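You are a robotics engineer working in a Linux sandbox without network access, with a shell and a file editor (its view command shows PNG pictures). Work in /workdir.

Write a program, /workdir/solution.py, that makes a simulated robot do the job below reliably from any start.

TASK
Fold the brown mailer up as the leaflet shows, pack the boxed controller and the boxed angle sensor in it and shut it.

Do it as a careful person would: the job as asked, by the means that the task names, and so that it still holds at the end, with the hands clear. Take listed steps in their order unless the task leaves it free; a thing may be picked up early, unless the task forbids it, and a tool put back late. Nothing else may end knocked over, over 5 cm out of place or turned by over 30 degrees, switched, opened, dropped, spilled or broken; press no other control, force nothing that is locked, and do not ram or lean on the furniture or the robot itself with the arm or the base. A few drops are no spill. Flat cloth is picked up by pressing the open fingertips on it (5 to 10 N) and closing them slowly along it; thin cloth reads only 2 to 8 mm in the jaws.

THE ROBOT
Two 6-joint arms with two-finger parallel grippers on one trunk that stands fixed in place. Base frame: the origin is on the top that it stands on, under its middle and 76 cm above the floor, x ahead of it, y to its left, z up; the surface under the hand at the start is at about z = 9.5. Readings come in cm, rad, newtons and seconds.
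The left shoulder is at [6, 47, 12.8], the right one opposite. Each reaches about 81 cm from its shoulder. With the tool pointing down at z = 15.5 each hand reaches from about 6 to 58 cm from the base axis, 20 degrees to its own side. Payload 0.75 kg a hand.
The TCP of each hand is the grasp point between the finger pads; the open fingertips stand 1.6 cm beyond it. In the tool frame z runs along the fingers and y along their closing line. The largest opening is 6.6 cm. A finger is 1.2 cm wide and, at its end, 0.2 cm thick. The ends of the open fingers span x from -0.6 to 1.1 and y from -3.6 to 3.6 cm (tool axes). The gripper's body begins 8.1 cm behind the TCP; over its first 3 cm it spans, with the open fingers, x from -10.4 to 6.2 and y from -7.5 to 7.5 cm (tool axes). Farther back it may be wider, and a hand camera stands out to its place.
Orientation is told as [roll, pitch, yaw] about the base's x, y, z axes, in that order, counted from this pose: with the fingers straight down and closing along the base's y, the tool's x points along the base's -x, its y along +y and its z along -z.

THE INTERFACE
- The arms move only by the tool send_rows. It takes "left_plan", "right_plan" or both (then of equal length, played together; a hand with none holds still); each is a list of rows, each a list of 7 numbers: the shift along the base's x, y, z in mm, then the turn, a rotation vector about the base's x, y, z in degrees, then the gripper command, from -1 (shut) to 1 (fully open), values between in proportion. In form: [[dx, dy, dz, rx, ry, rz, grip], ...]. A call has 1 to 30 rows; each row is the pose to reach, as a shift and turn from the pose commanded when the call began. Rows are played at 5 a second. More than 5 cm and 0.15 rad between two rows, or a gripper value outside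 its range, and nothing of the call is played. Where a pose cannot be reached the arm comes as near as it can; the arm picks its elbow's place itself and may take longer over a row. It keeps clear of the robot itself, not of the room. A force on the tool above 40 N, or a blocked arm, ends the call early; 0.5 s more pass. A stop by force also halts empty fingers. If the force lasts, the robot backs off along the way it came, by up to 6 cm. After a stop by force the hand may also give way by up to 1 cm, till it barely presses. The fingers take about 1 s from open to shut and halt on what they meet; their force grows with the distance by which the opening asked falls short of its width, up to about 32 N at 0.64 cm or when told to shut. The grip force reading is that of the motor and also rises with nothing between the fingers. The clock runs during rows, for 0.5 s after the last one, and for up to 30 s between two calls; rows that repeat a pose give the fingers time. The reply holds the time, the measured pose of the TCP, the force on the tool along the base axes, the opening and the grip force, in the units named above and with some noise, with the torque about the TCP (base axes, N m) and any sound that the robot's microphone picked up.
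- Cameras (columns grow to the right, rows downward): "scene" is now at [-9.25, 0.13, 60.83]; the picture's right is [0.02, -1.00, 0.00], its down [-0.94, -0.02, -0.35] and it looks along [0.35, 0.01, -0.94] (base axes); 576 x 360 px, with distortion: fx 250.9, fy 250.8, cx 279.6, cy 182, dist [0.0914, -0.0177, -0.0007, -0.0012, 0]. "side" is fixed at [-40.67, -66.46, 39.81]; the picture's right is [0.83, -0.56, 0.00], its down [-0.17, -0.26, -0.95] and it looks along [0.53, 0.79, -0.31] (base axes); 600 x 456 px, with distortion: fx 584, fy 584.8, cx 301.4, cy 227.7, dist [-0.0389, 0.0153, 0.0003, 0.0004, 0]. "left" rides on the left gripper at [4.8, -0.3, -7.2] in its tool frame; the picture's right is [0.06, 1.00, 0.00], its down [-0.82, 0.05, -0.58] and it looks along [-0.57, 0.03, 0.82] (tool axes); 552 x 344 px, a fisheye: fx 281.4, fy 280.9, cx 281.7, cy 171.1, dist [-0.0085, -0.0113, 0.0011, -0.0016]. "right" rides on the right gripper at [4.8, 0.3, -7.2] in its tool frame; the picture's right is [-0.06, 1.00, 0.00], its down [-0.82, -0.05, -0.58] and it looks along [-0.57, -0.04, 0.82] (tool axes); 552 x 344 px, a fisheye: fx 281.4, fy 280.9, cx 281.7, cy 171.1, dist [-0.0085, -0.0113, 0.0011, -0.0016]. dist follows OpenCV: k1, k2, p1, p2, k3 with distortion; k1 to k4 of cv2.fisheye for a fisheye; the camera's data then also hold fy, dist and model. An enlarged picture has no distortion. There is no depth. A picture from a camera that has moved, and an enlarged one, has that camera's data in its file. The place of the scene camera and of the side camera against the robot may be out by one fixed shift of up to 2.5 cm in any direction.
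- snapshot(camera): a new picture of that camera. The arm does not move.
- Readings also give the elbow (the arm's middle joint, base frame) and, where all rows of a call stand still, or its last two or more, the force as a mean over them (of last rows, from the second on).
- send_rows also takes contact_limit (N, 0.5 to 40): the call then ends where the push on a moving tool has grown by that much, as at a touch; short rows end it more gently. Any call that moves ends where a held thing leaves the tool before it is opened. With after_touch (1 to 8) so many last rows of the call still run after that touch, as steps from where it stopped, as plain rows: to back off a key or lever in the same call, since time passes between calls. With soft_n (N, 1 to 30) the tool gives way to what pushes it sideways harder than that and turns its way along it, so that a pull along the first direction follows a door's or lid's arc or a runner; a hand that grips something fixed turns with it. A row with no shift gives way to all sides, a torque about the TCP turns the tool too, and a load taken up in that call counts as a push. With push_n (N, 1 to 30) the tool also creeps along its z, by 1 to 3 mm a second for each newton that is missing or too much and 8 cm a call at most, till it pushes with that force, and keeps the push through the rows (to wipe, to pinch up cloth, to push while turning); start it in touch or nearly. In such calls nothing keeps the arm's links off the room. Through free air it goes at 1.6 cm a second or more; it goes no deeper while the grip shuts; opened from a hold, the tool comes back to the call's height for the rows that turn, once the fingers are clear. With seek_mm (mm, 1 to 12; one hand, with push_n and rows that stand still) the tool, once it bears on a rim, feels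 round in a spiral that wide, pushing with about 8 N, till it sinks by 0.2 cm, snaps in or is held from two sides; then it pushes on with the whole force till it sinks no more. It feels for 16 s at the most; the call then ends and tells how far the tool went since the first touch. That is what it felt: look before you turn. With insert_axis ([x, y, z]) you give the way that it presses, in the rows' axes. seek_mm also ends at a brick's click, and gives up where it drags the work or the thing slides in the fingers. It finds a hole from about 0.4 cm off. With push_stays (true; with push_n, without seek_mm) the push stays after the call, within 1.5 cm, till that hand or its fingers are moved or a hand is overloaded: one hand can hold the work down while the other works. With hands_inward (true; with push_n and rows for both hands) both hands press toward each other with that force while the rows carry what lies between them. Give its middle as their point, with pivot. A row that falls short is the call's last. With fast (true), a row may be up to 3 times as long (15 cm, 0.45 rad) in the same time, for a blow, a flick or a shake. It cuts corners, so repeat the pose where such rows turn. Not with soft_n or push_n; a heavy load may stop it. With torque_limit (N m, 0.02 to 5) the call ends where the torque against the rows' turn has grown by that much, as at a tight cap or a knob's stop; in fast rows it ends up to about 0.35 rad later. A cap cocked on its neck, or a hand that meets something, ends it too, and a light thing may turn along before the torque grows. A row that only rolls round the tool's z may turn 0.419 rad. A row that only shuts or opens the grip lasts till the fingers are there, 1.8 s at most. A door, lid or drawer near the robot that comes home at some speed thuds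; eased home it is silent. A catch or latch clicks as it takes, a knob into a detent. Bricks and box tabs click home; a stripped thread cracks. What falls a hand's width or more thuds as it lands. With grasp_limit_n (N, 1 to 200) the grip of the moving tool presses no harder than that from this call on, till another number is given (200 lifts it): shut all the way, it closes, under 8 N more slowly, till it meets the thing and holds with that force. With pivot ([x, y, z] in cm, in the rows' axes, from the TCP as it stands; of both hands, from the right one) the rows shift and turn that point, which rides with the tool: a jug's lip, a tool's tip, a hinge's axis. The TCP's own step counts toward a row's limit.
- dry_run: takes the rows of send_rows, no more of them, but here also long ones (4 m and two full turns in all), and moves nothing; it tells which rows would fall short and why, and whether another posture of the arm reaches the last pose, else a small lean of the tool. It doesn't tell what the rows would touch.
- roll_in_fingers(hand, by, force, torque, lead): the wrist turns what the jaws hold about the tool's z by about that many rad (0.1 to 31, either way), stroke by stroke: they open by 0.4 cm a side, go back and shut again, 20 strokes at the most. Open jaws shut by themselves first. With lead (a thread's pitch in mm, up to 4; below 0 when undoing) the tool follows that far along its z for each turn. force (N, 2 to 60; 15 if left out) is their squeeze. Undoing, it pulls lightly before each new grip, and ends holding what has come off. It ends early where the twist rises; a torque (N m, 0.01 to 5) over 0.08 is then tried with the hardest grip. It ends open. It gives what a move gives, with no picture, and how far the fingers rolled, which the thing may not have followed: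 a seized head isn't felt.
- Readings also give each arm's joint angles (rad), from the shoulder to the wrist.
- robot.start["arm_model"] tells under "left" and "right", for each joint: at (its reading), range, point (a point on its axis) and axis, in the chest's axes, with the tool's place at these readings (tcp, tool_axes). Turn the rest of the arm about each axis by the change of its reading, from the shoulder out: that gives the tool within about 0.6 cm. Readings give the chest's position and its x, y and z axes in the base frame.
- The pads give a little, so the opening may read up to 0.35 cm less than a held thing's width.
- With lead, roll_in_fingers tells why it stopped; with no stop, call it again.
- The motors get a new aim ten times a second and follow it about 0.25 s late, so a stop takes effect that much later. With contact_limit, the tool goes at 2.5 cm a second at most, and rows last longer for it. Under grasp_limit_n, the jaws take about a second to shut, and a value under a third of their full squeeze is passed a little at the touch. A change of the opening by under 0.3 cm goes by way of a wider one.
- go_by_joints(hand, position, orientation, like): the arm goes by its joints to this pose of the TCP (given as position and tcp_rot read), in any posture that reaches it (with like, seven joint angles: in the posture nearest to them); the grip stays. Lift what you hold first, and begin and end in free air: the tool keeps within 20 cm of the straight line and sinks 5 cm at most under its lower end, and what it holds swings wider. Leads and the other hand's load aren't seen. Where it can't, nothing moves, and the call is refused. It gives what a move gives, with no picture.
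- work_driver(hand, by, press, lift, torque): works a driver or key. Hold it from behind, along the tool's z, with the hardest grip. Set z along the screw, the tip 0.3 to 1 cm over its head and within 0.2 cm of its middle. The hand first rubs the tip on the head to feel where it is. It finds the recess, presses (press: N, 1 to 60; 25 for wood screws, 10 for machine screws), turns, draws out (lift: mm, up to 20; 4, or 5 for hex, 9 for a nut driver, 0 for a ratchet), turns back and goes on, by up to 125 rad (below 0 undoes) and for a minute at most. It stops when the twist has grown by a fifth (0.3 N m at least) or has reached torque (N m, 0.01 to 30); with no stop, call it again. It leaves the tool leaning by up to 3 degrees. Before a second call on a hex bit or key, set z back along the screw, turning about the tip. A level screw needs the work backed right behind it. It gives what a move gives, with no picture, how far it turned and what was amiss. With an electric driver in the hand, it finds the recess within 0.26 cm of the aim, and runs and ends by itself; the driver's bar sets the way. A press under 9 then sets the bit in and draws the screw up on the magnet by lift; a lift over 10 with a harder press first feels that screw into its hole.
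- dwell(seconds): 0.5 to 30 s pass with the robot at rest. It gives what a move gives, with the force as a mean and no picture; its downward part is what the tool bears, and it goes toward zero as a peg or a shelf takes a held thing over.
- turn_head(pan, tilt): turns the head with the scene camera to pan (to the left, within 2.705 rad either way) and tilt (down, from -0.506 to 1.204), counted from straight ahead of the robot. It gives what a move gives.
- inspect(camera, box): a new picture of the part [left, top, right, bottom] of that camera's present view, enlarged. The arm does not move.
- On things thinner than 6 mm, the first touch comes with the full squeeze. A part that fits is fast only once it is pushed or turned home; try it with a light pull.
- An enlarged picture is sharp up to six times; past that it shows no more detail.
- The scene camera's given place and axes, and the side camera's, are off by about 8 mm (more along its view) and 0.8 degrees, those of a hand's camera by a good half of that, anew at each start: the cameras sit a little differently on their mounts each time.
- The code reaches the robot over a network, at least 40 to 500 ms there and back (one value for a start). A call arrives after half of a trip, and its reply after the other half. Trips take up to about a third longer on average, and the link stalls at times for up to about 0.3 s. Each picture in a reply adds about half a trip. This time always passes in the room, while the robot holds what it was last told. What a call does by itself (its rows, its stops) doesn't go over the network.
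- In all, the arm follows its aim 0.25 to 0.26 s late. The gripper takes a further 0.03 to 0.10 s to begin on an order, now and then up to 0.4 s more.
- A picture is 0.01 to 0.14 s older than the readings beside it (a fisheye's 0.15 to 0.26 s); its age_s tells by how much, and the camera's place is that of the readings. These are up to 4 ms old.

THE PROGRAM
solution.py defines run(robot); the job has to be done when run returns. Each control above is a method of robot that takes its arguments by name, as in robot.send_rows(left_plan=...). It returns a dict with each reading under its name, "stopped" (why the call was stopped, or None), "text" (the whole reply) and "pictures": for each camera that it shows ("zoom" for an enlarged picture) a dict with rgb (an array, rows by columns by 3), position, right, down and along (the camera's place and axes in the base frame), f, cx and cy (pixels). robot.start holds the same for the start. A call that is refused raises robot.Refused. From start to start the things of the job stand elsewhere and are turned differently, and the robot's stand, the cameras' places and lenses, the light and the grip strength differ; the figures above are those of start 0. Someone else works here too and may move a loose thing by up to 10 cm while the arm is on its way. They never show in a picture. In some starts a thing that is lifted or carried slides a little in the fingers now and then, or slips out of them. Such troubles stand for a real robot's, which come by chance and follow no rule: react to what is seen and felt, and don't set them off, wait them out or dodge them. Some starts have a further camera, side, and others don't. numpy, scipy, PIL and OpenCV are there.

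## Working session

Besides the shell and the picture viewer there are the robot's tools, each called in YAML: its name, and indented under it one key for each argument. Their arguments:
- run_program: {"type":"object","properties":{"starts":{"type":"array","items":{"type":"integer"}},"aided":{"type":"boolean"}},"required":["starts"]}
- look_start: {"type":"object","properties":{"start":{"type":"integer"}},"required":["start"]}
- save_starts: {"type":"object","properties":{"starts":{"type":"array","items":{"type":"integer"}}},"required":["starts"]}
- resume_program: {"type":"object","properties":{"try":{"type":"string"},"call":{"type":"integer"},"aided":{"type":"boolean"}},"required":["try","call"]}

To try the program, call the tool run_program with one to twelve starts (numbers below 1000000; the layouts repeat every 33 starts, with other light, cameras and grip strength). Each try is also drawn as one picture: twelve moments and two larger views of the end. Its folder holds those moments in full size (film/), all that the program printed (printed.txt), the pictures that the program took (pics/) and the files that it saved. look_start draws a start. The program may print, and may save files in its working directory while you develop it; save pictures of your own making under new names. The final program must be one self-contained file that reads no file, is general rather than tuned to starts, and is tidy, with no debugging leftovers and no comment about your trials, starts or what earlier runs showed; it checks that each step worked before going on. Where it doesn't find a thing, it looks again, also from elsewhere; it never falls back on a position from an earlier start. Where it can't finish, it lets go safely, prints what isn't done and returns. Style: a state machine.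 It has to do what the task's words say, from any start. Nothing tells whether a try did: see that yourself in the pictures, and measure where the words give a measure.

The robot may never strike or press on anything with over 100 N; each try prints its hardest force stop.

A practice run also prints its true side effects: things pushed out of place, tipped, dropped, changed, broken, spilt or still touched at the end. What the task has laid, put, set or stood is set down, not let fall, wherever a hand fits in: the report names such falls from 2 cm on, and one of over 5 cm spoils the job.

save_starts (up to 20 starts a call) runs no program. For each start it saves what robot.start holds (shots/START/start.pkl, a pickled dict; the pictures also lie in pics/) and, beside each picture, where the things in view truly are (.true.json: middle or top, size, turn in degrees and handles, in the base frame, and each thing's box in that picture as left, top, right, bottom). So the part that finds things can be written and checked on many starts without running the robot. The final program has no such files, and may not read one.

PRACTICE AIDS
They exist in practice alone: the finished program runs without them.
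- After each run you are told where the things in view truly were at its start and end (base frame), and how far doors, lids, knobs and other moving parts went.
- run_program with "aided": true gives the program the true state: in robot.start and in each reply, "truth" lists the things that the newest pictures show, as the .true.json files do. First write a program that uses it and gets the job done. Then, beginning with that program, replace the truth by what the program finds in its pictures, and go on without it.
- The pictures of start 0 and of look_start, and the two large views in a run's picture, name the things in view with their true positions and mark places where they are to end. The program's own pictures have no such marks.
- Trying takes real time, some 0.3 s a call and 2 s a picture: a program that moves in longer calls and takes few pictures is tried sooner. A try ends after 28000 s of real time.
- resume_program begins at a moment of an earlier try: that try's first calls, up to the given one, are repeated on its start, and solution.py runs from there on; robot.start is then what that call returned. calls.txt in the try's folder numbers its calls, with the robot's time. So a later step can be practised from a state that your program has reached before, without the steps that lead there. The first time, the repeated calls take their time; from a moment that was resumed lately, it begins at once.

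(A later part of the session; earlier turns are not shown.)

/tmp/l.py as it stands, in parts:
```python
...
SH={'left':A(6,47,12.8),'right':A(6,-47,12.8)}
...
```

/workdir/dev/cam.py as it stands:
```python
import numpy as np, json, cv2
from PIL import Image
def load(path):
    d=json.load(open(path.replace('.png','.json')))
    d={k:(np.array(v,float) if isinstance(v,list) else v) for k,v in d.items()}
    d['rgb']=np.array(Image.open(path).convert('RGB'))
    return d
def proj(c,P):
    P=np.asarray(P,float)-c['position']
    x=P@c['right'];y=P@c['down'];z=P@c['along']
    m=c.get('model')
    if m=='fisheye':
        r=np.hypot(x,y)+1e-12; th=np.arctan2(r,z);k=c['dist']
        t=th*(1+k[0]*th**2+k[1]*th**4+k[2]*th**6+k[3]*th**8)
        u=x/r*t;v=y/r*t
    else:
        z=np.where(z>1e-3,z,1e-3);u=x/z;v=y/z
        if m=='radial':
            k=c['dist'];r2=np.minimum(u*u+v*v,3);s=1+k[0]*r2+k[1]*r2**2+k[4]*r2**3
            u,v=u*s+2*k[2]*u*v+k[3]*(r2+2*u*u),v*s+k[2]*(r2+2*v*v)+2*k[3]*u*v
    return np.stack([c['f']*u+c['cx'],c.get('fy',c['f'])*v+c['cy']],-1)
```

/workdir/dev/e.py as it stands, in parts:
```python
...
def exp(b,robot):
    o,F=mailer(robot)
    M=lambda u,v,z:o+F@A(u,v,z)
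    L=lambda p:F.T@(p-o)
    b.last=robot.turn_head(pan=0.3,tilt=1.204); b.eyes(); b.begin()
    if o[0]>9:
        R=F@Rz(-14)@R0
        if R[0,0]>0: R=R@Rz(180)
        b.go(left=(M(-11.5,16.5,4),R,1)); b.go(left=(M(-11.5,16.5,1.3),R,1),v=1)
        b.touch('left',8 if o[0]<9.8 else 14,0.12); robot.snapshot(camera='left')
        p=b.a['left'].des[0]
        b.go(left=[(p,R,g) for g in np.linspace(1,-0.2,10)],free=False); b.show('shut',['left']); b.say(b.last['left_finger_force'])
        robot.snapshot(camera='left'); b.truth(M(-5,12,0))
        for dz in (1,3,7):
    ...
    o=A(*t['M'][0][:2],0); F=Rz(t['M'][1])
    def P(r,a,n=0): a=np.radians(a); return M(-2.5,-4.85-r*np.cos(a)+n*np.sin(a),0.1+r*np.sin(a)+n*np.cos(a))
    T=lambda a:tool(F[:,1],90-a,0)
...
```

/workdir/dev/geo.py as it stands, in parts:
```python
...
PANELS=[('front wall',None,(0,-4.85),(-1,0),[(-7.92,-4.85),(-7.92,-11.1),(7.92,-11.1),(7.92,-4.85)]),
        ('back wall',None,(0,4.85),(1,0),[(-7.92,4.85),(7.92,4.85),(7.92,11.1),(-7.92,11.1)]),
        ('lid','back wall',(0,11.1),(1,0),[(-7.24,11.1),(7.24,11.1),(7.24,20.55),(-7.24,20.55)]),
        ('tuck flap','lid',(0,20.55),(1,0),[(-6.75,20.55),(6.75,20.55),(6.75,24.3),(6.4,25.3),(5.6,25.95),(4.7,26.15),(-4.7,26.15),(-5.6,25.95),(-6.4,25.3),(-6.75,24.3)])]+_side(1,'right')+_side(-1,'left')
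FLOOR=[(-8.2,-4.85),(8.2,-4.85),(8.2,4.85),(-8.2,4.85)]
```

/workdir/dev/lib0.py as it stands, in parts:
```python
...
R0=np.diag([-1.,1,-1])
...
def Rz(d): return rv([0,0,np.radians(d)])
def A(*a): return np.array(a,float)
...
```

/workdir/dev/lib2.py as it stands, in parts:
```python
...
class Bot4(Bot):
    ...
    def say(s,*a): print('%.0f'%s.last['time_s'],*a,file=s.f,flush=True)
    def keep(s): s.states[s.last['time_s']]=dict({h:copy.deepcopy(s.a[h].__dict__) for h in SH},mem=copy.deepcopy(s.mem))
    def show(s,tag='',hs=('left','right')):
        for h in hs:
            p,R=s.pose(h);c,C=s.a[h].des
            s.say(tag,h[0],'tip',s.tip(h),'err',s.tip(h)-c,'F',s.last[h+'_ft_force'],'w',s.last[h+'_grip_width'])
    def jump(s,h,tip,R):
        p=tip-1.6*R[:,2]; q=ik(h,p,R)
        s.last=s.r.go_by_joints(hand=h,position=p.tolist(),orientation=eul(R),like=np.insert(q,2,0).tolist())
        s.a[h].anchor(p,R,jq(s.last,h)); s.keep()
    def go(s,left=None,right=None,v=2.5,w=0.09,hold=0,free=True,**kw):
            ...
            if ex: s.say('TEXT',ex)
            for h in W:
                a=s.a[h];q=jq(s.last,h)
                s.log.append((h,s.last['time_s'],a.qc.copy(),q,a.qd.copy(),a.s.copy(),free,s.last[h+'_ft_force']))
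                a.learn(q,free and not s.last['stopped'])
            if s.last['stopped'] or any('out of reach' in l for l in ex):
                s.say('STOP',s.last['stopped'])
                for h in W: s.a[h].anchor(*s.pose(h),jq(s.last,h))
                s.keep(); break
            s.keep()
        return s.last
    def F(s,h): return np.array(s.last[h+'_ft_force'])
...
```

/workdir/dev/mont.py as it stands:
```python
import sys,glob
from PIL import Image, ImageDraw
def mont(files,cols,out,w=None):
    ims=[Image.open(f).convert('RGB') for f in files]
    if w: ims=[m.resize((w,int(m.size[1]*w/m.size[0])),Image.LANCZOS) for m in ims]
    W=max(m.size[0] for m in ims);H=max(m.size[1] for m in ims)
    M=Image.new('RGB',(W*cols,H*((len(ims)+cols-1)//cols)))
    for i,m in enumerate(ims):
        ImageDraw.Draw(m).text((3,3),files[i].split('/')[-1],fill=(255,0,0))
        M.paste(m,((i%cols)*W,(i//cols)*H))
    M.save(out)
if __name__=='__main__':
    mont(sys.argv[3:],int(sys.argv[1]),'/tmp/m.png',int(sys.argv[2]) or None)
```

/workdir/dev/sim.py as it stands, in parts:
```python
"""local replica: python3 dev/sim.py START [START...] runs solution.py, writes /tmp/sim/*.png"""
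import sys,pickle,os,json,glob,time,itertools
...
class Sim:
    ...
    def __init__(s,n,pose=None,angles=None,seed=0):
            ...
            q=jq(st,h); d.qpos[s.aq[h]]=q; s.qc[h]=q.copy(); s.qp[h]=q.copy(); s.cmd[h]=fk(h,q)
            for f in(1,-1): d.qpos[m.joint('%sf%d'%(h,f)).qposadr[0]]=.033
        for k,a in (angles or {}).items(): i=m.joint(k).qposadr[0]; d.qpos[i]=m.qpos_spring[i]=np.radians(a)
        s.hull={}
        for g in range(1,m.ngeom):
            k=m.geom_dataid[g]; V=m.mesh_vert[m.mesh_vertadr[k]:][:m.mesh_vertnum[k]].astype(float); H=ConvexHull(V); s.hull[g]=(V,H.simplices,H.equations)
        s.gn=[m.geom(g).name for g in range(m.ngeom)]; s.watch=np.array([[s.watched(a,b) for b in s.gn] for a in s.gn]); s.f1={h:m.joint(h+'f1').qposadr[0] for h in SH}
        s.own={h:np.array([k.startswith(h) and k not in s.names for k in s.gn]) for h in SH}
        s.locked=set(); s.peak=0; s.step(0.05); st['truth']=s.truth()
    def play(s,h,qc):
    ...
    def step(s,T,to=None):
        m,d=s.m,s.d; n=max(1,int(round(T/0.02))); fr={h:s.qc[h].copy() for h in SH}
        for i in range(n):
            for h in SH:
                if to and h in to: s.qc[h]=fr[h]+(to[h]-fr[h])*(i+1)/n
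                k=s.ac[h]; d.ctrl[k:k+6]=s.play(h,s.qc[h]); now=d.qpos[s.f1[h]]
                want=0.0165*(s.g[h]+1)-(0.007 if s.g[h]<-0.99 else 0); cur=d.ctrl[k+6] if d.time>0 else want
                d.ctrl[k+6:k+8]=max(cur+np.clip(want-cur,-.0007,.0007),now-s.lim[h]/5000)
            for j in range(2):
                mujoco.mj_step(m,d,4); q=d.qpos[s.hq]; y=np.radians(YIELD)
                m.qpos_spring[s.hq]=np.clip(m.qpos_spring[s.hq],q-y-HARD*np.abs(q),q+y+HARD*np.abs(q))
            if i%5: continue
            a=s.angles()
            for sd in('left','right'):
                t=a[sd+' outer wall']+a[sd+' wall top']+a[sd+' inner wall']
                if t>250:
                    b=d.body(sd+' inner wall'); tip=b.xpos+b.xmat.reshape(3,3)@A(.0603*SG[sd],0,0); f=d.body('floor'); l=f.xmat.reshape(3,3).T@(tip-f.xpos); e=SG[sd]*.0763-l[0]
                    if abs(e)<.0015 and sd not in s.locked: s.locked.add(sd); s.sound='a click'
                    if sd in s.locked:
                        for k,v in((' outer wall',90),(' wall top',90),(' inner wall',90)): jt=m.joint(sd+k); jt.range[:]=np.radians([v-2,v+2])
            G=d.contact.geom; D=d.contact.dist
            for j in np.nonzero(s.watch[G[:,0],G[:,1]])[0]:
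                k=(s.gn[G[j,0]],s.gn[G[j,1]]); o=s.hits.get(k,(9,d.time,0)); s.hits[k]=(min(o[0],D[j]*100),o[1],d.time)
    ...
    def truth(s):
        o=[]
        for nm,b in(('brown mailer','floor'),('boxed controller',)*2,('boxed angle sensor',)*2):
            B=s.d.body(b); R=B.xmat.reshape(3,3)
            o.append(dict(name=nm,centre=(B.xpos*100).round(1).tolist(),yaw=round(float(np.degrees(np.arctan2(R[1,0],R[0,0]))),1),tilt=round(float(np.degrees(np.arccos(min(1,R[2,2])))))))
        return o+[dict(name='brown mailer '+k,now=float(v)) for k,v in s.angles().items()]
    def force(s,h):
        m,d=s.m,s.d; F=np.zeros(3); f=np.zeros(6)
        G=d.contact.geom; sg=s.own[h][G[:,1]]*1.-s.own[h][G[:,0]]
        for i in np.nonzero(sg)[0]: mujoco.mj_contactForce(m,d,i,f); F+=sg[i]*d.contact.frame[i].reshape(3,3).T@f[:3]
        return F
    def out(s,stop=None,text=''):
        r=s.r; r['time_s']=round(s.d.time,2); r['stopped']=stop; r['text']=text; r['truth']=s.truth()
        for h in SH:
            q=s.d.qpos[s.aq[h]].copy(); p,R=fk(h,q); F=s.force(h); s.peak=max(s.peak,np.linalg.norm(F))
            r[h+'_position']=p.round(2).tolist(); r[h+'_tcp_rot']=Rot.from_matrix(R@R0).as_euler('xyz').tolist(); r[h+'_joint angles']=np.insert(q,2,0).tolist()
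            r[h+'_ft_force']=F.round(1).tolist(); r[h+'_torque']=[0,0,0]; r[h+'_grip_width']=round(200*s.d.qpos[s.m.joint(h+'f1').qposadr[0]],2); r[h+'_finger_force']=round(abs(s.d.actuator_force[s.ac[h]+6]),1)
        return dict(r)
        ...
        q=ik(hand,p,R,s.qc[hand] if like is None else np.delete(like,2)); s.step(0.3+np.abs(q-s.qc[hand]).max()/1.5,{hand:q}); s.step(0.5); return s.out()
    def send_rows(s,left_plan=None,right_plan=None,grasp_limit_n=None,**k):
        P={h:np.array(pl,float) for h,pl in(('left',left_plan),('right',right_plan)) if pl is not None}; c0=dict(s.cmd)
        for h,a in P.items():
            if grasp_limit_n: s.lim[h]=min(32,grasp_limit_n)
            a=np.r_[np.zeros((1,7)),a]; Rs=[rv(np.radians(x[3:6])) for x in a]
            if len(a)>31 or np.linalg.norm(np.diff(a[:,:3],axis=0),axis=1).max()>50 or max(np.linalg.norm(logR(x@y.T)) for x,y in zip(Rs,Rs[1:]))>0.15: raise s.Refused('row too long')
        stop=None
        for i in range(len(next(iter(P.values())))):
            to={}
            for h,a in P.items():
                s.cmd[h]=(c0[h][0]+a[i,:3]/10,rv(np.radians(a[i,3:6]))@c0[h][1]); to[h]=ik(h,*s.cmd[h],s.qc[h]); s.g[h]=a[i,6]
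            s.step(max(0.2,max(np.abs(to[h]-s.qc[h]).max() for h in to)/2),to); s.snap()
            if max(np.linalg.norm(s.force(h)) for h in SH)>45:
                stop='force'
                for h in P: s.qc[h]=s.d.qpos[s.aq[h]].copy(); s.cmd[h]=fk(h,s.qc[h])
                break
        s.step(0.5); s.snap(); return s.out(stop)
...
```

run_program:
  starts: [13,31,16]
  aided: true

```text
start 13: the program ran to its end; ended at 109 s after 61 calls; force stops 1, the hardest at 43 N; side effects: none; picture: runs/025_start13/film.png
truly, at the start (base frame, cm): brown mailer middle [3.3, 18.7, 0.1], turned -83.0 degrees; boxed controller middle [1.1, -24.3, 1.4], turned 152.0 degrees; brown mailer inside top [3.7, 18.7, 0.3], turned -83.0 degrees; boxed angle sensor middle [5.2, -16.6, 1.4], turned 152.0 degrees; black test lead middle [26.9, -39.3, 11.1]; white sensor cable middle [31.1, -44.7, 11.2]; black crocodile clip middle [31.7, -34.5, 12.6], turned -90.0 degrees; white motor wire middle [38.4, -41.7, 12.9]; black crocodile clip middle [34.6, -32.1, 13.3], turned -90.0 degrees; yellow motor wire middle [38.8, -42.4, 12.4]; wire-frame motor driver middle [37.6, -36.3, 11.4], turned -90.0 degrees; yellow pointer middle [33.7, -29.0, 14.1], turned to 97.0 degrees (shut 0.0, open 140.0); black sensor wire middle [41.6, -46.9, 15.7]; motor rig middle [40.3, -31.4, 20.3], turned -90.0 degrees; red supply lead middle [25.0, -30.0, 10.1]; tyre dial middle [34.0, -28.7, 11.9], turned -90.0 degrees
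truly, at the end (base frame, cm): brown mailer middle [0.6, 18.4, 0.1], turned -85.0 degrees; boxed controller middle [1.1, -24.3, 1.4], turned 152.0 degrees; brown mailer inside top [1.0, 18.4, 0.3], turned -85.0 degrees; boxed angle sensor middle [5.2, -16.6, 1.4], turned 152.0 degrees; brown mailer front wall middle [-7.3, 17.7, 0.1], turned to 0.0 degrees (shut 90.0, open 0.0); brown mailer left outer wall middle [-0.3, 29.7, 0.1], turned to 0.0 degrees (shut 90.0, open 0.0); brown mailer left front ear middle [-8.0, 27.8, 0.1], turned to 0.0 degrees (shut 90.0, open 0.0); brown mailer back wall middle [8.6, 19.0, 0.1], turned to -0.0 degrees (shut 90.0, open 0.0); brown mailer left wall top middle [-0.6, 33.1, 0.1], turned to 0.0 degrees (shut 90.0, open 0.0); brown mailer left back ear middle [7.6, 29.0, 0.1], turned to 0.1 degrees (shut 90.0, open 0.0); brown mailer left inner wall middle [-0.8, 36.4, 0.1], turned to 0.0 degrees (shut 90.0, open 0.0); brown mailer right front ear middle [-6.4, 7.7, 0.1], turned to 0.0 degrees (shut 90.0, open 0.0); red motor switch middle [23.8, -16.0, 11.8], turned to 12.0 degrees (shut -12.0, open 12.0); brown mailer right outer wall middle [1.5, 7.0, 0.1], turned to 0.0 degrees (shut 90.0, open 0.0); black switch box middle [23.8, -16.0, 10.5], turned -90.0 degrees; brown mailer right back ear middle [9.2, 9.0, 0.1], turned to 0.0 degrees (shut 90.0, open 0.0)
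truly, parts that move: yellow pointer turns from 0 (shut) to 140 (open) degrees: 97 at the start, 97 to 97 on the way, 97 at the end; red motor switch turns from -12 (shut) to 12 (open) degrees: 12 at the start, 12 to 12 on the way, 12 at the end; brown mailer left lid wing turns from 90 (shut) to 0 (open) degrees: 0 at the start, 0 to 0 on the way, 0 at the end; brown mailer lid turns from 90 (shut) to 0 (open) degrees: -0 at the start, -0 to -0 on the way, 0 at the end; brown mailer left back ear turns from 90 (shut) to 0 (open) degrees: 0 at the start, 0 to 0.1 on the way, 0.1 at the end; brown mailer tuck flap turns from 90 (shut) to 0 (open) degrees: -0 at the start, -0 to -0 on the way, -0 at the end; brown mailer back wall turns from 90 (shut) to 0 (open) degrees: -0 at the start, -0 to -0 on the way, -0 at the end; brown mailer front wall turns from 90 (shut) to 0 (open) degrees: 0 at the start, 0 to 0 on the way, 0 at the end

start 31: the program ran to its end; ended at 105 s after 59 calls; force stops 2, the hardest at 48 N; side effects: none; picture: runs/025_start31/film.png
truly, at the start (base frame, cm): brown mailer middle [4.6, 21.8, 0.1], turned -79.0 degrees; boxed controller middle [10.6, -26.7, 1.4], turned 134.0 degrees; brown mailer inside top [4.9, 21.9, 0.3], turned -79.0 degrees; boxed angle sensor middle [16.8, -20.6, 1.4], turned 134.0 degrees; red battery lead middle [34.3, -5.0, 12.0]; red crocodile clip middle [40.9, -7.8, 20.3], turned -85.0 degrees; lead battery middle [44.3, -8.1, 14.9], turned -85.0 degrees; red motor switch middle [28.8, -21.0, 11.8], turned to 12.0 degrees (shut -12.0, open 12.0); mailer leaflet middle [49.6, 30.9, 13.3], turned -86.0 degrees; black switch box middle [28.8, -21.0, 10.5], turned -90.0 degrees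; brown mailer right lid wing middle [21.9, 15.4, 0.1], turned to 0.0 degrees (shut 90.0, open 0.0); grey usb cable middle [49.0, -1.1, 4.1]; black battery lead middle [40.1, -22.7, 13.5]; brown mailer right back ear middle [14.1, 13.4, 0.1], turned to 0.0 degrees (shut 90.0, open 0.0); brown mailer right inner wall middle [7.9, 4.0, 0.1], turned to -0.0 degrees (shut 90.0, open 0.0); brown mailer right wall top middle [7.3, 7.3, 0.1], turned to -0.0 degrees (shut 90.0, open 0.0)
truly, at the end (base frame, cm): brown mailer middle [3.9, 20.8, 0.1], turned -79.0 degrees; boxed controller middle [10.6, -26.7, 1.4], turned 134.0 degrees; brown mailer inside top [4.3, 20.9, 0.3], turned -79.0 degrees; boxed angle sensor middle [16.8, -20.6, 1.4], turned 134.0 degrees; brown mailer front wall middle [-3.9, 19.3, 0.1], turned to 0.0 degrees (shut 90.0, open 0.0); brown mailer left outer wall middle [1.6, 32.0, 0.1], turned to 0.0 degrees (shut 90.0, open 0.0); brown mailer left front ear middle [-5.8, 29.1, 0.1], turned to 0.0 degrees (shut 90.0, open 0.0); brown mailer back wall middle [11.7, 22.4, 0.1], turned to 0.0 degrees (shut 90.0, open 0.0); brown mailer left wall top middle [0.9, 35.3, 0.1], turned to 0.0 degrees (shut 90.0, open 0.0); brown mailer left back ear middle [9.6, 32.2, 0.1], turned to 0.1 degrees (shut 90.0, open 0.0); brown mailer right front ear middle [-1.8, 9.4, 0.1], turned to 0.0 degrees (shut 90.0, open 0.0); brown mailer left inner wall middle [0.3, 38.6, 0.1], turned to 0.0 degrees (shut 90.0, open 0.0); brown mailer right outer wall middle [6.1, 9.7, 0.1], turned to -0.0 degrees (shut 90.0, open 0.0); brown mailer right back ear middle [13.5, 12.5, 0.1], turned to 0.0 degrees (shut 90.0, open 0.0); brown mailer lid middle [19.4, 24.0, 0.1], turned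 to 0.1 degrees (shut 90.0, open 0.0); brown mailer right wall top middle [6.8, 6.4, 0.1], turned to 0.0 degrees (shut 90.0, open 0.0)
truly, parts that move: red motor switch turns from -12 (shut) to 12 (open) degrees: 12 at the start, 12 to 12 on the way, 12 at the end; brown mailer right lid wing turns from 90 (shut) to 0 (open) degrees: 0 at the start, 0 to 0 on the way, -0 at the end; brown mailer right back ear turns from 90 (shut) to 0 (open) degrees: 0 at the start, 0 to 0 on the way, 0 at the end; brown mailer right inner wall turns from 90 (shut) to 0 (open) degrees: -0 at the start, -0 to -0 on the way, 0 at the end; brown mailer right wall top turns from 90 (shut) to 0 (open) degrees: -0 at the start, -0 to -0 on the way, 0 at the end; brown mailer lid turns from 90 (shut) to 0 (open) degrees: -0 at the start, -0 to 0.1 on the way, 0.1 at the end; brown mailer left lid wing turns from 90 (shut) to 0 (open) degrees: 0 at the start, 0 to 0 on the way, 0 at the end; brown mailer back wall turns from 90 (shut) to 0 (open) degrees: -0 at the start, -0 to -0 on the way, 0 at the end

start 16: the program ran to its end; ended at 35 s after 30 calls; force stops 0; side effects: none; picture: runs/025_start16/film.png
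truly, at the start (base frame, cm): brown mailer middle [9.5, 17.4, 0.1], turned -93.0 degrees; boxed controller middle [17.2, -18.3, 1.4], turned -99.0 degrees; brown mailer inside top [9.9, 17.4, 0.3], turned -93.0 degrees; boxed angle sensor middle [8.6, -16.9, 1.4], turned -99.0 degrees; red battery lead middle [34.3, -5.0, 12.0]; red crocodile clip middle [40.9, -7.8, 20.3], turned -85.0 degrees; lead battery middle [44.3, -8.1, 14.9], turned -85.0 degrees; brown mailer right lid wing middle [24.9, 7.1, 0.1], turned to 0.0 degrees (shut 90.0, open 0.0); red motor switch middle [28.8, -21.0, 11.8], turned to 12.0 degrees (shut -12.0, open 12.0); black switch box middle [28.8, -21.0, 10.5], turned -90.0 degrees; brown mailer right back ear middle [16.9, 7.0, 0.1], turned to 0.0 degrees (shut 90.0, open 0.0); black battery lead middle [40.1, -22.7, 13.5]; grey usb cable middle [49.0, -1.1, 4.1]; brown mailer tuck flap middle [32.9, 16.3, 0.1], turned to -0.0 degrees (shut 90.0, open 0.0); brown mailer lid middle [25.4, 16.6, 0.1], turned to -0.0 degrees (shut 90.0, open 0.0); grey usb plug middle [47.6, -19.4, 11.7], turned 75.0 degrees
truly, at the end (base frame, cm): brown mailer middle [8.3, 15.5, 0.1], turned -94.0 degrees; boxed controller middle [17.2, -18.3, 1.4], turned -99.0 degrees; brown mailer inside top [8.7, 15.5, 0.3], turned -94.0 degrees; boxed angle sensor middle [8.6, -16.9, 1.4], turned -99.0 degrees; brown mailer left lid wing middle [24.8, 23.9, 0.1], turned to 0.0 degrees (shut 90.0, open 0.0); brown mailer left back ear middle [16.8, 25.0, 0.1], turned to 0.0 degrees (shut 90.0, open 0.0); brown mailer lid middle [24.1, 14.4, 0.1], turned to -0.0 degrees (shut 90.0, open 0.0); brown mailer tuck flap middle [31.6, 13.9, 0.1], turned to 0.0 degrees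 (shut 90.0, open 0.0); brown mailer back wall middle [16.3, 14.9, 0.1], turned to -0.0 degrees (shut 90.0, open 0.0); brown mailer left wall top middle [9.3, 30.2, 0.1], turned to 0.0 degrees (shut 90.0, open 0.0); brown mailer left outer wall middle [9.1, 26.8, 0.1], turned to 0.0 degrees (shut 90.0, open 0.0); brown mailer left inner wall middle [9.6, 33.5, 0.1], turned to 0.0 degrees (shut 90.0, open 0.0); red battery lead middle [34.3, -5.0, 12.0]; red motor switch middle [28.8, -21.0, 11.8], turned to 12.0 degrees (shut -12.0, open 12.0); black switch box middle [28.8, -21.0, 10.5], turned -90.0 degrees; mailer leaflet middle [49.9, 31.2, 13.3], turned -88.0 degrees
truly, parts that move: brown mailer right lid wing turns from 90 (shut) to 0 (open) degrees: 0 at the start, 0 to 0 on the way, 0 at the end; red motor switch turns from -12 (shut) to 12 (open) degrees: 12 at the start, 12 to 12 on the way, 12 at the end; brown mailer right back ear turns from 90 (shut) to 0 (open) degrees: 0 at the start, 0 to 0 on the way, 0 at the end; brown mailer tuck flap turns from 90 (shut) to 0 (open) degrees: -0 at the start, -0 to -0 on the way, 0 at the end; brown mailer lid turns from 90 (shut) to 0 (open) degrees: -0 at the start, -0 to -0 on the way, -0 at the end; brown mailer left back ear turns from 90 (shut) to 0 (open) degrees: 0 at the start, 0 to 0 on the way, 0 at the end; brown mailer left outer wall turns from 90 (shut) to 0 (open) degrees: -0 at the start, -0 to -0 on the way, 0 at the end; brown mailer left lid wing turns from 90 (shut) to 0 (open) degrees: 0 at the start, 0 to 0 on the way, 0 at the end
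```

```bash
cd /workdir; head -9 runs/025_start13/log.txt | cut -c1-200; echo;  head -9 runs/025_start31/log.txt | cut -c1-200; echo; cut -c1-200 runs/025_start16/log.txt; python3 dev/mont.py 3 500 $(ls runs/025_start16/pics/*left.png | tail -3) $(ls runs/025_start13/pics/*left.png | tail -1) $(ls runs/025_start13/pics/*zoom.png | head -2)
```

```text
21 touch l tip [ 5.22 18.94  0.06] err [-0.06 -0.01  0.1 ] F [-0.1, 4.0, 12.9] w 6.5
24 dragged l tip [-3.76 18.85 -0.04] err [ 0.04 -0.15  0.  ] F [1.1, 2.8, 0.5] w 6.59
26  TRUTH {'M': ([0.6, 18.4, 0.1], -85.0, 0)}
33 STOP stopped in row 2 (left hand): the force on the tool passed its limit at 43 N (the readings are from after the stop); the commanded pose is now the measured one
33 grip l tip [-9.41 19.98  1.63] err [ 0.04 -0.    0.03] F [6.2, 1.3, 7.0] w 6.35
33 grip TRUTH {'M': ([0.6, 18.4, 0.1], -85.0, 0)}
35 at l tip [-7.2  20.47  2.12] err [-0.15  0.23 -0.6 ] F [-2.7, -2.5, -2.0] w 0.0
35 at45 TRUTH {'M': ([0.6, 18.4, 0.1], -85.0, 0)}
38 rel45 TRUTH {'M': ([0.6, 18.4, 0.1], -85.0, 0)}

18 touch l tip [ 6.42 22.22  0.36] err [-0.14  0.04  0.16] F [1.1, 0.3, 13.1] w 6.61
21 dragged l tip [ 0.1  18.9   0.38] err [-0.1  -0.1   0.18] F [1.1, 3.0, 1.9] w 6.61
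22  TRUTH {'M': ([3.2, 20.8, 0.1], -79.0, 0)}
30 STOP stopped in row 5 (left hand): the force on the tool passed its limit at 40 N (the readings are from after the stop); the commanded pose is now the measured one
30 grip l tip [-6.49 21.73 -0.23] err [-0.01  0.01  0.06] F [-1.9, 0.4, -2.0] w 4.5
30 grip TRUTH {'M': ([3.2, 20.8, 0.1], -79.0, 0)}
32 STOP stopped in row 3 (left hand): the force on the tool passed its limit at 48 N (the readings are from after the stop); the commanded pose is now the measured one
32 at l tip [-7.28 21.87  0.02] err [-0.03  0.05  0.03] F [-0.2, 0.7, 0.7] w 2.79
32 at45 TRUTH {'M': ([3.2, 20.8, 0.1], -79.0, 0)}

23 touch l tip [26.54 28.13 -0.03] err [-0.04  0.11  0.11] F [-1.6, 1.8, 8.4] w 6.59
28 shut l tip [26.53 28.1  -0.04] err [-0.04  0.08  0.1 ] F [-1.4, 2.0, 15.7] w 2.86
28 7.9
28  TRUTH {'M': ([8.3, 15.5, 0.1], -94.0, 0)}
30 up l tip [26.59 28.06  0.81] err [ 0.01  0.04 -0.05] F [0.2, -0.4, -2.7] w 2.57
30 0.0
30  TRUTH {'M': ([8.3, 15.5, 0.1], -94.0, 0)}
32 up l tip [26.54 28.11  2.88] err [-0.04  0.09  0.02] F [-0.2, 0.8, -3.4] w 2.57
32 0.0
32  TRUTH {'M': ([8.3, 15.5, 0.1], -94.0, 0)}
34 up l tip [26.62 28.18  6.78] err [ 0.04  0.16 -0.08] F [-0.3, -0.6, -3.1] w 2.57
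34 0.1
34  TRUTH {'M': ([8.3, 15.5, 0.1], -94.0, 0)}
```

View /tmp/m.png

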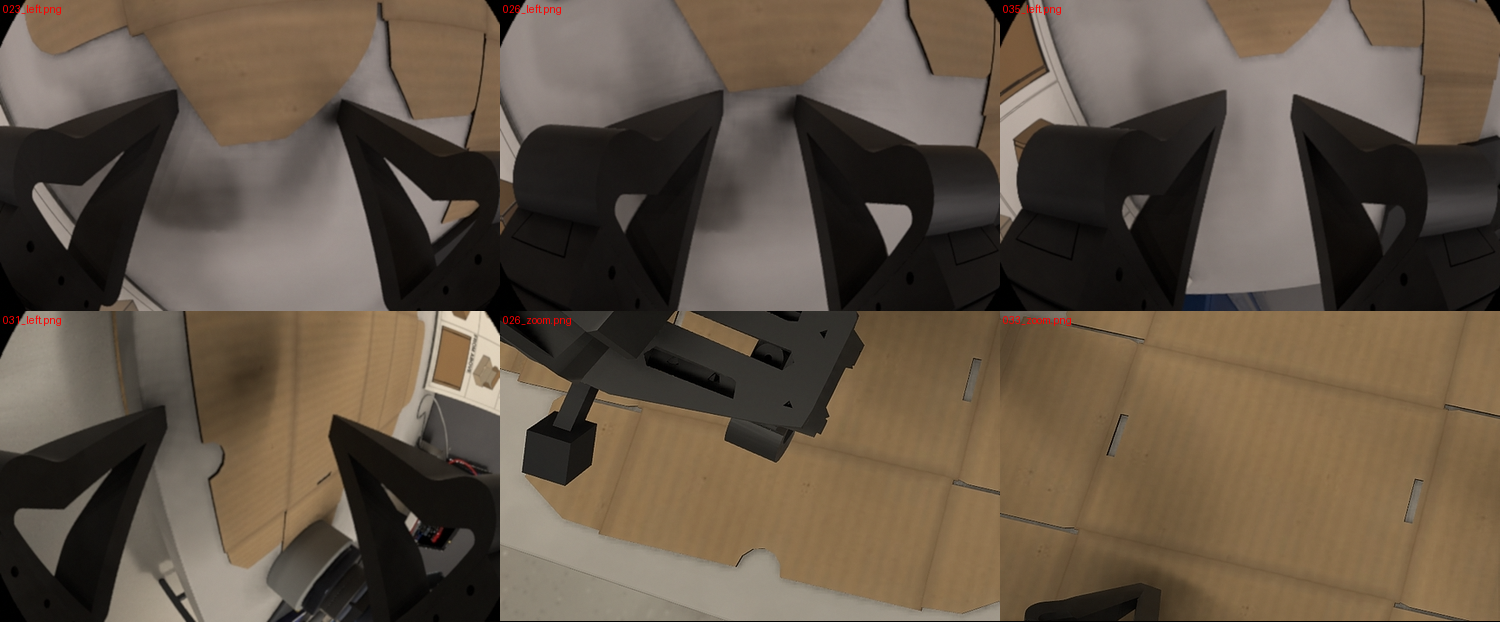

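```bash
cd /workdir; python3 - <<'E'
s=open('dev/lib2.py').read()
s=s.replace("s.keep(); break","s.keep(); raise RuntimeError('stopped')")
s+='''
def drag(b,h,p,q,N=5):
    b.go(**{h:(p+A(0,0,6),R0,-1)},v=3.5); b.go(**{h:(p+A(0,0,1.2),R0,-1)})
    b.go(**{h:(p+A(0,0,1.2),R0,-1)},hold=5,push_n=N,free=False); b.show('down',[h])
    b.go(**{h:(q+A(0,0,1.2),R0,-1)},v=0.8,push_n=N,free=False); b.show('dragged',[h])
    b.go(**{h:(q+A(0,0,8),R0,-1)},free=False); b.show('lifted',[h]); b.jump(h,q+A(0,0,7),R0)
'''
open('dev/lib2.py','w').write(s)
s=open('dev/e.py').read()
a=s.index("    if o[0]>9:"); e=s.index("    def P(r,a,n=0)")
s=s[:a]+'''    edge={3.3:-12.4,4.6:-8.4,8.9:-8.6}[o[0]]
    G=A(edge+11.1-5.2,19,0); FG=Rz(-92)
    for i in range(5):
        e=[np.linalg.norm(M(0,v,0)-G-FG@A(0,v,0)) for v in(18,-4)]
        if e[0]<2 and e[1]<1: break
        v=18 if e[0]>2 and (i%2==0 or e[1]<1) else -4
        drag(b,'left',M(0,v,0),G+FG@A(0,v,0)); t=b.truth(G,half=16); o=A(*t['M'][0][:2],0); F=Rz(t['M'][1])
    else: return
    b.go(left=(M(0,-5,10),R0,1))
'''+s[e:]
open('dev/e.py','w').write(s)
s=open('dev/sim.py').read()
s=s.replace("grasp_limit_n=None,**k):","grasp_limit_n=None,push_n=None,**k):").replace("        stop=None\n","        stop=None; creep={h:0 for h in P}\n")
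s=s.replace("s.cmd[h]=(c0[h][0]+a[i,:3]/10,","z=s.cmd[h][1][:,2]\n                if push_n: f=-s.force(h)@z; creep[h]+=0.3 if f<0.3 else np.clip(0.02*(push_n+2-f),-.15,.15)\n                s.cmd[h]=(c0[h][0]+a[i,:3]/10+creep[h]*z,")
open('dev/sim.py','w').write(s)
E
cat dev/lib0.py dev/kin.py dev/lib2.py dev/e.py > solution.py; python3 dev/sim.py 31 1;  cut -c1-170 /tmp/sim/log.txt | head -20
```

```text
start 31 t 42 peak 35 {'name': 'brown mailer', 'centre': [-1.9, 18.5, 0.1], 'yaw': -83.9, 'tilt': 0} {} set()
12 s
start 1 t 17 peak 115 {'name': 'brown mailer', 'centre': [3.4, 9.1, 0.1], 'yaw': -51.2, 'tilt': 0} {} set()
  near ('post', 'left rail') gap -0.02  t 14.8-17.0
  near ('postclamp', 'left finger-1') gap -0.01  t 15.2-17.0
  near ('postclamp', 'left rail') gap -0.00  t 16.1-17.0
5 s
8 down l tip [22.71 28.55  0.19] err [ 0.02 -0.02 -1.01] F [-1.5, 1.7, 15.7] w 0.01
12 dragged l tip [16.08 18.66  0.19] err [ 0.79  0.29 -1.01] F [4.1, 5.9, 15.6] w 0.03
13 lifted l tip [15.28 18.41  6.75] err [-0.01  0.04 -1.25] F [0.0, 0.0, 0.0] w -0.0
14  TRUTH {'M': ([3.4, 9.1, 0.1], -51.2, 0)}
17 STOP forceTraceback (most recent call last):
  File "/workdir/solution.py", line 250, in exp
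    drag(b,'left',M(0,v,0),G+FG@A(0,v,0)); t=b.truth(G,half=16); o=A(*t['M'][0][:2],0); F=Rz(t['M'][1])
    ~~~~^^^^^^^^^^^^^^^^^^^^^^^^^^^^^^^^^
  File "/workdir/solution.py", line 232, in drag
    b.go(**{h:(p+A(0,0,1.2),R0,-1)},hold=5,push_n=N,free=False); b.show('down',[h])
    ~~~~^^^^^^^^^^^^^^^^^^^^^^^^^^^^^^^^^^^^^^^^^^^^^^^^^^^^^^^
  File "/workdir/solution.py", line 197, in go
    s.keep(); raise RuntimeError('stopped')
              ^^^^^^^^^^^^^^^^^^^^^^^^^^^^^
RuntimeError: stopped
```

```bash
cd /workdir; python3 - <<'E'
import sys; sys.path.insert(0,'dev')
from geo import *
import cv2
im=np.zeros((600,600),np.uint8)
for P in [FLOOR]+[p[4] for p in PANELS]: cv2.fillPoly(im,[(np.array(P)*10+300).astype(np.int32)],1)
y,x=np.nonzero(im); P=np.c_[x-300,y-300]/10; c=P.mean(0); print(c,len(P)/100,np.linalg.norm(P-c,axis=1).mean(),np.sqrt(((P-c)**2).sum(1).mean()))
s=open('dev/lib2.py').read()
s=s[:s.index('def drag(')]+'''def drag(b,h,path,N=5):
    p,q=path[0],path[-1]
    b.go(**{h:(p+A(0,0,6),R0,-1)},v=3.5); b.go(**{h:(p+A(0,0,1.2),R0,-1)})
    b.go(**{h:(p+A(0,0,1.2),R0,-1)},hold=5,push_n=N,free=False); b.show('down',[h])
    b.go(**{h:[(x+A(0,0,1.2),R0,-1) for x in path[1:]]},v=1,push_n=N,free=False); b.show('dragged',[h])
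    b.go(**{h:(q+A(0,0,8),R0,-1)},free=False); b.show('lifted',[h]); b.jump(h,q+A(0,0,7),R0)
def plan_drag(z0,a0,z1,a1,edge,rho=13,cof=4.7j):
    c=np.array([complex(u,v) for u in np.arange(-19,19.1,1) for v in np.arange(-9,24.1,1) if (abs(v)<3.1 or (abs(u)<10.1 and v<9.1) or abs(u)<5.1)])
    da=np.radians(a1-a0); t=np.linspace(0,1,13)[:,None]; k=t if abs(da)<1e-3 else (np.exp(1j*da*t)-1)/(np.exp(1j*da)-1)
    p=z0+(z1-z0)*k+np.exp(1j*(np.radians(a0)+da*t))*c
    th=np.full(len(c),np.radians(a0))
    for i in range(12):
        r=np.exp(1j*th)*(c-cof); th=th+(np.conj(r)*(p[i+1]-p[i])).imag/(rho**2+abs(r)**2)
    cost=abs(th-np.radians(a1))*(10+abs(c+8j))+0.02*abs(c-cof)
    ok=((p.imag>11)|(p.real>13))&(p.imag>4)&(abs(p-(6+47j))>21)&(p.real<27)&(p.real>edge+2)
    i=np.where(ok.all(0),cost,1e3).argmin()
    return [A(x.real,x.imag,0) for x in p[:,i]],c[i],np.degrees(th[i])
'''
open('dev/lib2.py','w').write(s)
s=open('dev/e.py').read()
a=s.index("        e=[np.linalg"); e=s.index("    else: return")
s=s[:a]+'''        yaw=np.degrees(np.arctan2(F[1,0],F[0,0]))
        if abs(yaw+92)<6 and np.linalg.norm((M(0,-8,0)-G-FG@A(0,-8,0))*A(1,.4,0))<0.9: break
        path,c,th=plan_drag(complex(*o[:2]),yaw,complex(*G[:2]),-92,edge); b.say('plan',c,th)
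        drag(b,'left',path); t=b.truth(G,half=16); o=A(*t['M'][0][:2],0); F=Rz(t['M'][1])
'''+s[e:]
open('dev/e.py','w').write(s)
E
cat dev/lib0.py dev/kin.py dev/lib2.py dev/e.py > solution.py; python3 dev/sim.py 31 1;  cut -c1-170 /tmp/sim/log.txt | head -20
```

```text
[-0.04220319  5.05872151] 981.94 12.369572937453473 13.286192804488534
start 31 t 70 peak 13 {'name': 'brown mailer', 'centre': [1.8, 18.3, 0.1], 'yaw': -88.2, 'tilt': 0} {'front wall': 111.4} set()
  near ('postclamp', 'left rail') gap 1.16  t 25.4-28.6
16 s
start 1 t 22 peak 41 {'name': 'brown mailer', 'centre': [-3.4, 18.0, 0.1], 'yaw': -57.0, 'tilt': 0} {} set()
  near ('postclamp', 'left rail') gap 0.13  t 10.4-11.8
5 s
4 plan (5-2j) -80.22877426829896
9 down l tip [10.58 11.85  0.2 ] err [-0.   -0.04 -1.  ] F [-0.3, 2.3, 9.5] w 0.01
14 dragged l tip [-4.48 13.75  0.2 ] err [ 0.39 -0.32 -1.  ] F [2.5, -1.1, 6.0] w -0.01
15 lifted l tip [-4.86 14.11  6.71] err [ 0.01  0.04 -1.29] F [0.0, 0.0, 0.0] w -0.0
16  TRUTH {'M': ([-3.4, 18.1, 0.1], -56.9, 0)}
16 plan (2+24j) -85.4455859583931
20 down l tip [17.85 29.49  0.17] err [ 0.05 -0.04 -1.03] F [-0.9, 1.7, 16.0] w 0.0
22 STOP forceTraceback (most recent call last):
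  File "/workdir/solution.py", line 262, in exp
    drag(b,'left',path); t=b.truth(G,half=16); o=A(*t['M'][0][:2],0); F=Rz(t['M'][1])
    ~~~~^^^^^^^^^^^^^^^
  File "/workdir/solution.py", line 234, in drag
    b.go(**{h:[(x+A(0,0,1.2),R0,-1) for x in path[1:]]},v=1,push_n=N,free=False); b.show('dragged',[h])
    ~~~~^^^^^^^^^^^^^^^^^^^^^^^^^^^^^^^^^^^^^^^^^^^^^^^^^^^^^^^^^^^^^^^^^^^^^^^^
  File "/workdir/solution.py", line 197, in go
    s.keep(); raise RuntimeError('stopped')
              ^^^^^^^^^^^^^^^^^^^^^^^^^^^^^
RuntimeError: stopped
```

```bash
cd /workdir; python3 - <<'E'
s=open('dev/e.py').read()
a=s.index("    G=A(edge+"); e=s.index("    else: return")
s=s[:a]+'''    for i in range(4):
        d=A(edge-4.8-2.5*abs(F[0,0]),20-4*F[0,0],0)-M(-2.5,-11.1,0)
        if np.linalg.norm(d*A(1,.3,0))<0.9: break
        p=M(-3,2,0); drag(b,'left',[p,p+d]); t=b.truth(o+d,half=16); o=A(*t['M'][0][:2],0); F=Rz(t['M'][1])
'''+s[e:]
open('dev/e.py','w').write(s)
E
cat dev/lib0.py dev/kin.py dev/lib2.py dev/e.py > solution.py; python3 dev/sim.py 31 13 1;  cut -c1-170 /tmp/sim/log.txt | head -12
```

```text
start 31 t 10 peak 36 {'name': 'brown mailer', 'centre': [3.7, 21.0, 0.1], 'yaw': -78.8, 'tilt': 0} {} set()
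3 s
start 13 t 12 peak 33 {'name': 'brown mailer', 'centre': [0.6, 18.2, 0.1], 'yaw': -82.7, 'tilt': 0} {} set()
3 s
start 1 t 34 peak 30 {'name': 'brown mailer', 'centre': [-2.8, 21.0, 0.1], 'yaw': -53.3, 'tilt': 0} {} set()
8 s
8 down l tip [ 8.51 20.56  0.2 ] err [ 0.01 -0.02 -1.  ] F [-0.2, 2.3, 14.5] w 0.01
12 dragged l tip [-4.3  25.43  0.19] err [ 0.99 -0.8  -1.01] F [12.7, -0.3, 27.7] w -0.01
13 lifted l tip [-5.27 26.26  6.65] err [ 0.02  0.03 -1.35] F [0.0, 0.0, 0.0] w -0.0
14  TRUTH {'M': ([0.9, 19.5, 0.1], -52.0, 0)}
17 down l tip [ 0.64 23.06  0.2 ] err [ 0.01 -0.03 -1.  ] F [0.5, 2.8, 20.9] w 0.01
19 dragged l tip [-4.66 25.54  0.2 ] err [ 0.26 -0.45 -1.  ] F [3.3, -1.7, 8.3] w -0.02
20 lifted l tip [-4.89 26.01  6.9 ] err [ 0.04  0.01 -1.1 ] F [0.0, 0.0, 0.0] w -0.0
21  TRUTH {'M': ([-2.5, 20.9, 0.1], -53.1, 0)}
24 down l tip [-2.7  24.46  0.2 ] err [ 0.   -0.04 -1.  ] F [0.7, 1.9, 14.8] w 0.01
25 dragged l tip [-4.48 25.51  0.2 ] err [ 0.24 -0.35 -1.  ] F [3.3, -0.5, 7.4] w -0.01
27 lifted l tip [-4.7  25.89  6.65] err [ 0.03  0.03 -1.35] F [0.0, 0.0, 0.0] w -0.0
27  TRUTH {'M': ([-2.7, 20.9, 0.1], -53.2, 0)}Traceback (most recent call last):
  File "/workdir/solution.py", line 260, in exp
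    p=M(-3,2,0); drag(b,'left',[p,p+d]); t=b.truth(o+d,half=16); o=A(*t['M'][0][:2],0); F=Rz(t['M'][1])
                 ~~~~^^^^^^^^^^^^^^^^^^
  File "/workdir/solution.py", line 234, in drag
    b.go(**{h:[(x+A(0,0,1.2),R0,-1) for x in path[1:]]},v=1,push_n=N,free=False); b.show('dragged',[h])
    ~~~~^^^^^^^^^^^^^^^^^^^^^^^^^^^^^^^^^^^^^^^^^^^^^^^^^^^^^^^^^^^^^^^^^^^^^^^^
  File "/workdir/solution.py", line 197, in go
    s.keep(); raise RuntimeError('stopped')
              ^^^^^^^^^^^^^^^^^^^^^^^^^^^^^
RuntimeError: stopped
Traceback (most recent call last):
  File "/workdir/solution.py", line 260, in exp
    p=M(-3,2,0); drag(b,'left',[p,p+d]); t=b.truth(o+d,half=16); o=A(*t['M'][0][:2],0); F=Rz(t['M'][1])
                 ~~~~^^^^^^^^^^^^^^^^^^
  File "/workdir/solution.py", line 234, in drag
    b.go(**{h:[(x+A(0,0,1.2),R0,-1) for x in path[1:]]},v=1,push_n=N,free=False); b.show('dragged',[h])
    ~~~~^^^^^^^^^^^^^^^^^^^^^^^^^^^^^^^^^^^^^^^^^^^^^^^^^^^^^^^^^^^^^^^^^^^^^^^^
  File "/workdir/solution.py", line 197, in go
    s.keep(); raise RuntimeError('stopped')
              ^^^^^^^^^^^^^^^^^^^^^^^^^^^^^
RuntimeError: stopped
```

```bash
cd /workdir; python3 - <<'E'
s=open('dev/sim.py').read()
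s=s.replace("            if i%5: continue\n","            for h in SH: s.Ff[h]=0.7*s.Ff[h]+0.3*s.force1(h)\n            if i%5: continue\n")
s=s.replace("    def force(s,h):","    def force(s,h): return s.Ff[h]\n    def force1(s,h):").replace("s.locked=set(); s.peak=0;","s.Ff={h:np.zeros(3) for h in SH}; s.locked=set(); s.peak=0;")
open('dev/sim.py','w').write(s)
E
python3 dev/sim.py 31 1 2>&1 | tail -12;  cut -c1-170 /tmp/sim/log.txt | head -12
```

```text
start 31 t 32 peak 23 {'name': 'brown mailer', 'centre': [0.3, 19.5, 0.1], 'yaw': -77.8, 'tilt': 0} {} set()
9 s
start 1 t 34 peak 20 {'name': 'brown mailer', 'centre': [-2.7, 20.8, 0.1], 'yaw': -53.2, 'tilt': 0} {} set()
9 s
8 down l tip [ 8.51 20.55  0.2 ] err [ 0.01 -0.03 -1.  ] F [-0.3, 3.7, 16.3] w 0.02
12 dragged l tip [-4.62 25.58  0.18] err [ 0.67 -0.66 -1.02] F [7.9, -0.9, 18.6] w -0.01
13 lifted l tip [-5.27 26.26  6.73] err [ 0.02  0.03 -1.27] F [0.0, -0.0, 0.0] w -0.0
14  TRUTH {'M': ([1.8, 19.1, 0.1], -51.7, 0)}
17 down l tip [ 1.52 22.66  0.2 ] err [ 0.01 -0.03 -1.  ] F [0.7, 3.5, 17.5] w 0.02
20 dragged l tip [-4.86 25.7   0.2 ] err [ 0.12 -0.33 -1.  ] F [1.8, -0.8, 4.6] w -0.01
21 lifted l tip [-4.95 26.05  6.94] err [ 0.03  0.02 -1.06] F [0.0, -0.0, 0.0] w -0.0
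21  TRUTH {'M': ([-2.3, 20.7, 0.1], -52.9, 0)}
25 down l tip [-2.51 24.26  0.2 ] err [ 0.01 -0.04 -1.  ] F [1.4, 3.8, 18.1] w 0.02
26 dragged l tip [-4.49 25.57  0.2 ] err [ 0.27 -0.32 -1.  ] F [3.3, -1.1, 7.7] w -0.01
27 lifted l tip [-4.73 25.91  6.79] err [ 0.03  0.02 -1.21] F [0.0, -0.0, 0.0] w -0.0
28  TRUTH {'M': ([-2.6, 20.8, 0.1], -53.1, 0)}
```

```bash
cd /workdir; sed -i 's/for i in range(4):/for i in range(6):/; s/A(1,.3,0))<0.9/A(1,.3,0))<1.1/' dev/e.py; cat dev/lib0.py dev/kin.py dev/lib2.py dev/e.py > solution.py; python3 dev/sim.py 1 2>&1 | tail -12
```

```text
start 1 t 47 peak 20 {'name': 'brown mailer', 'centre': [-2.9, 20.9, 0.1], 'yaw': -53.4, 'tilt': 0} {} set()
15 s
```

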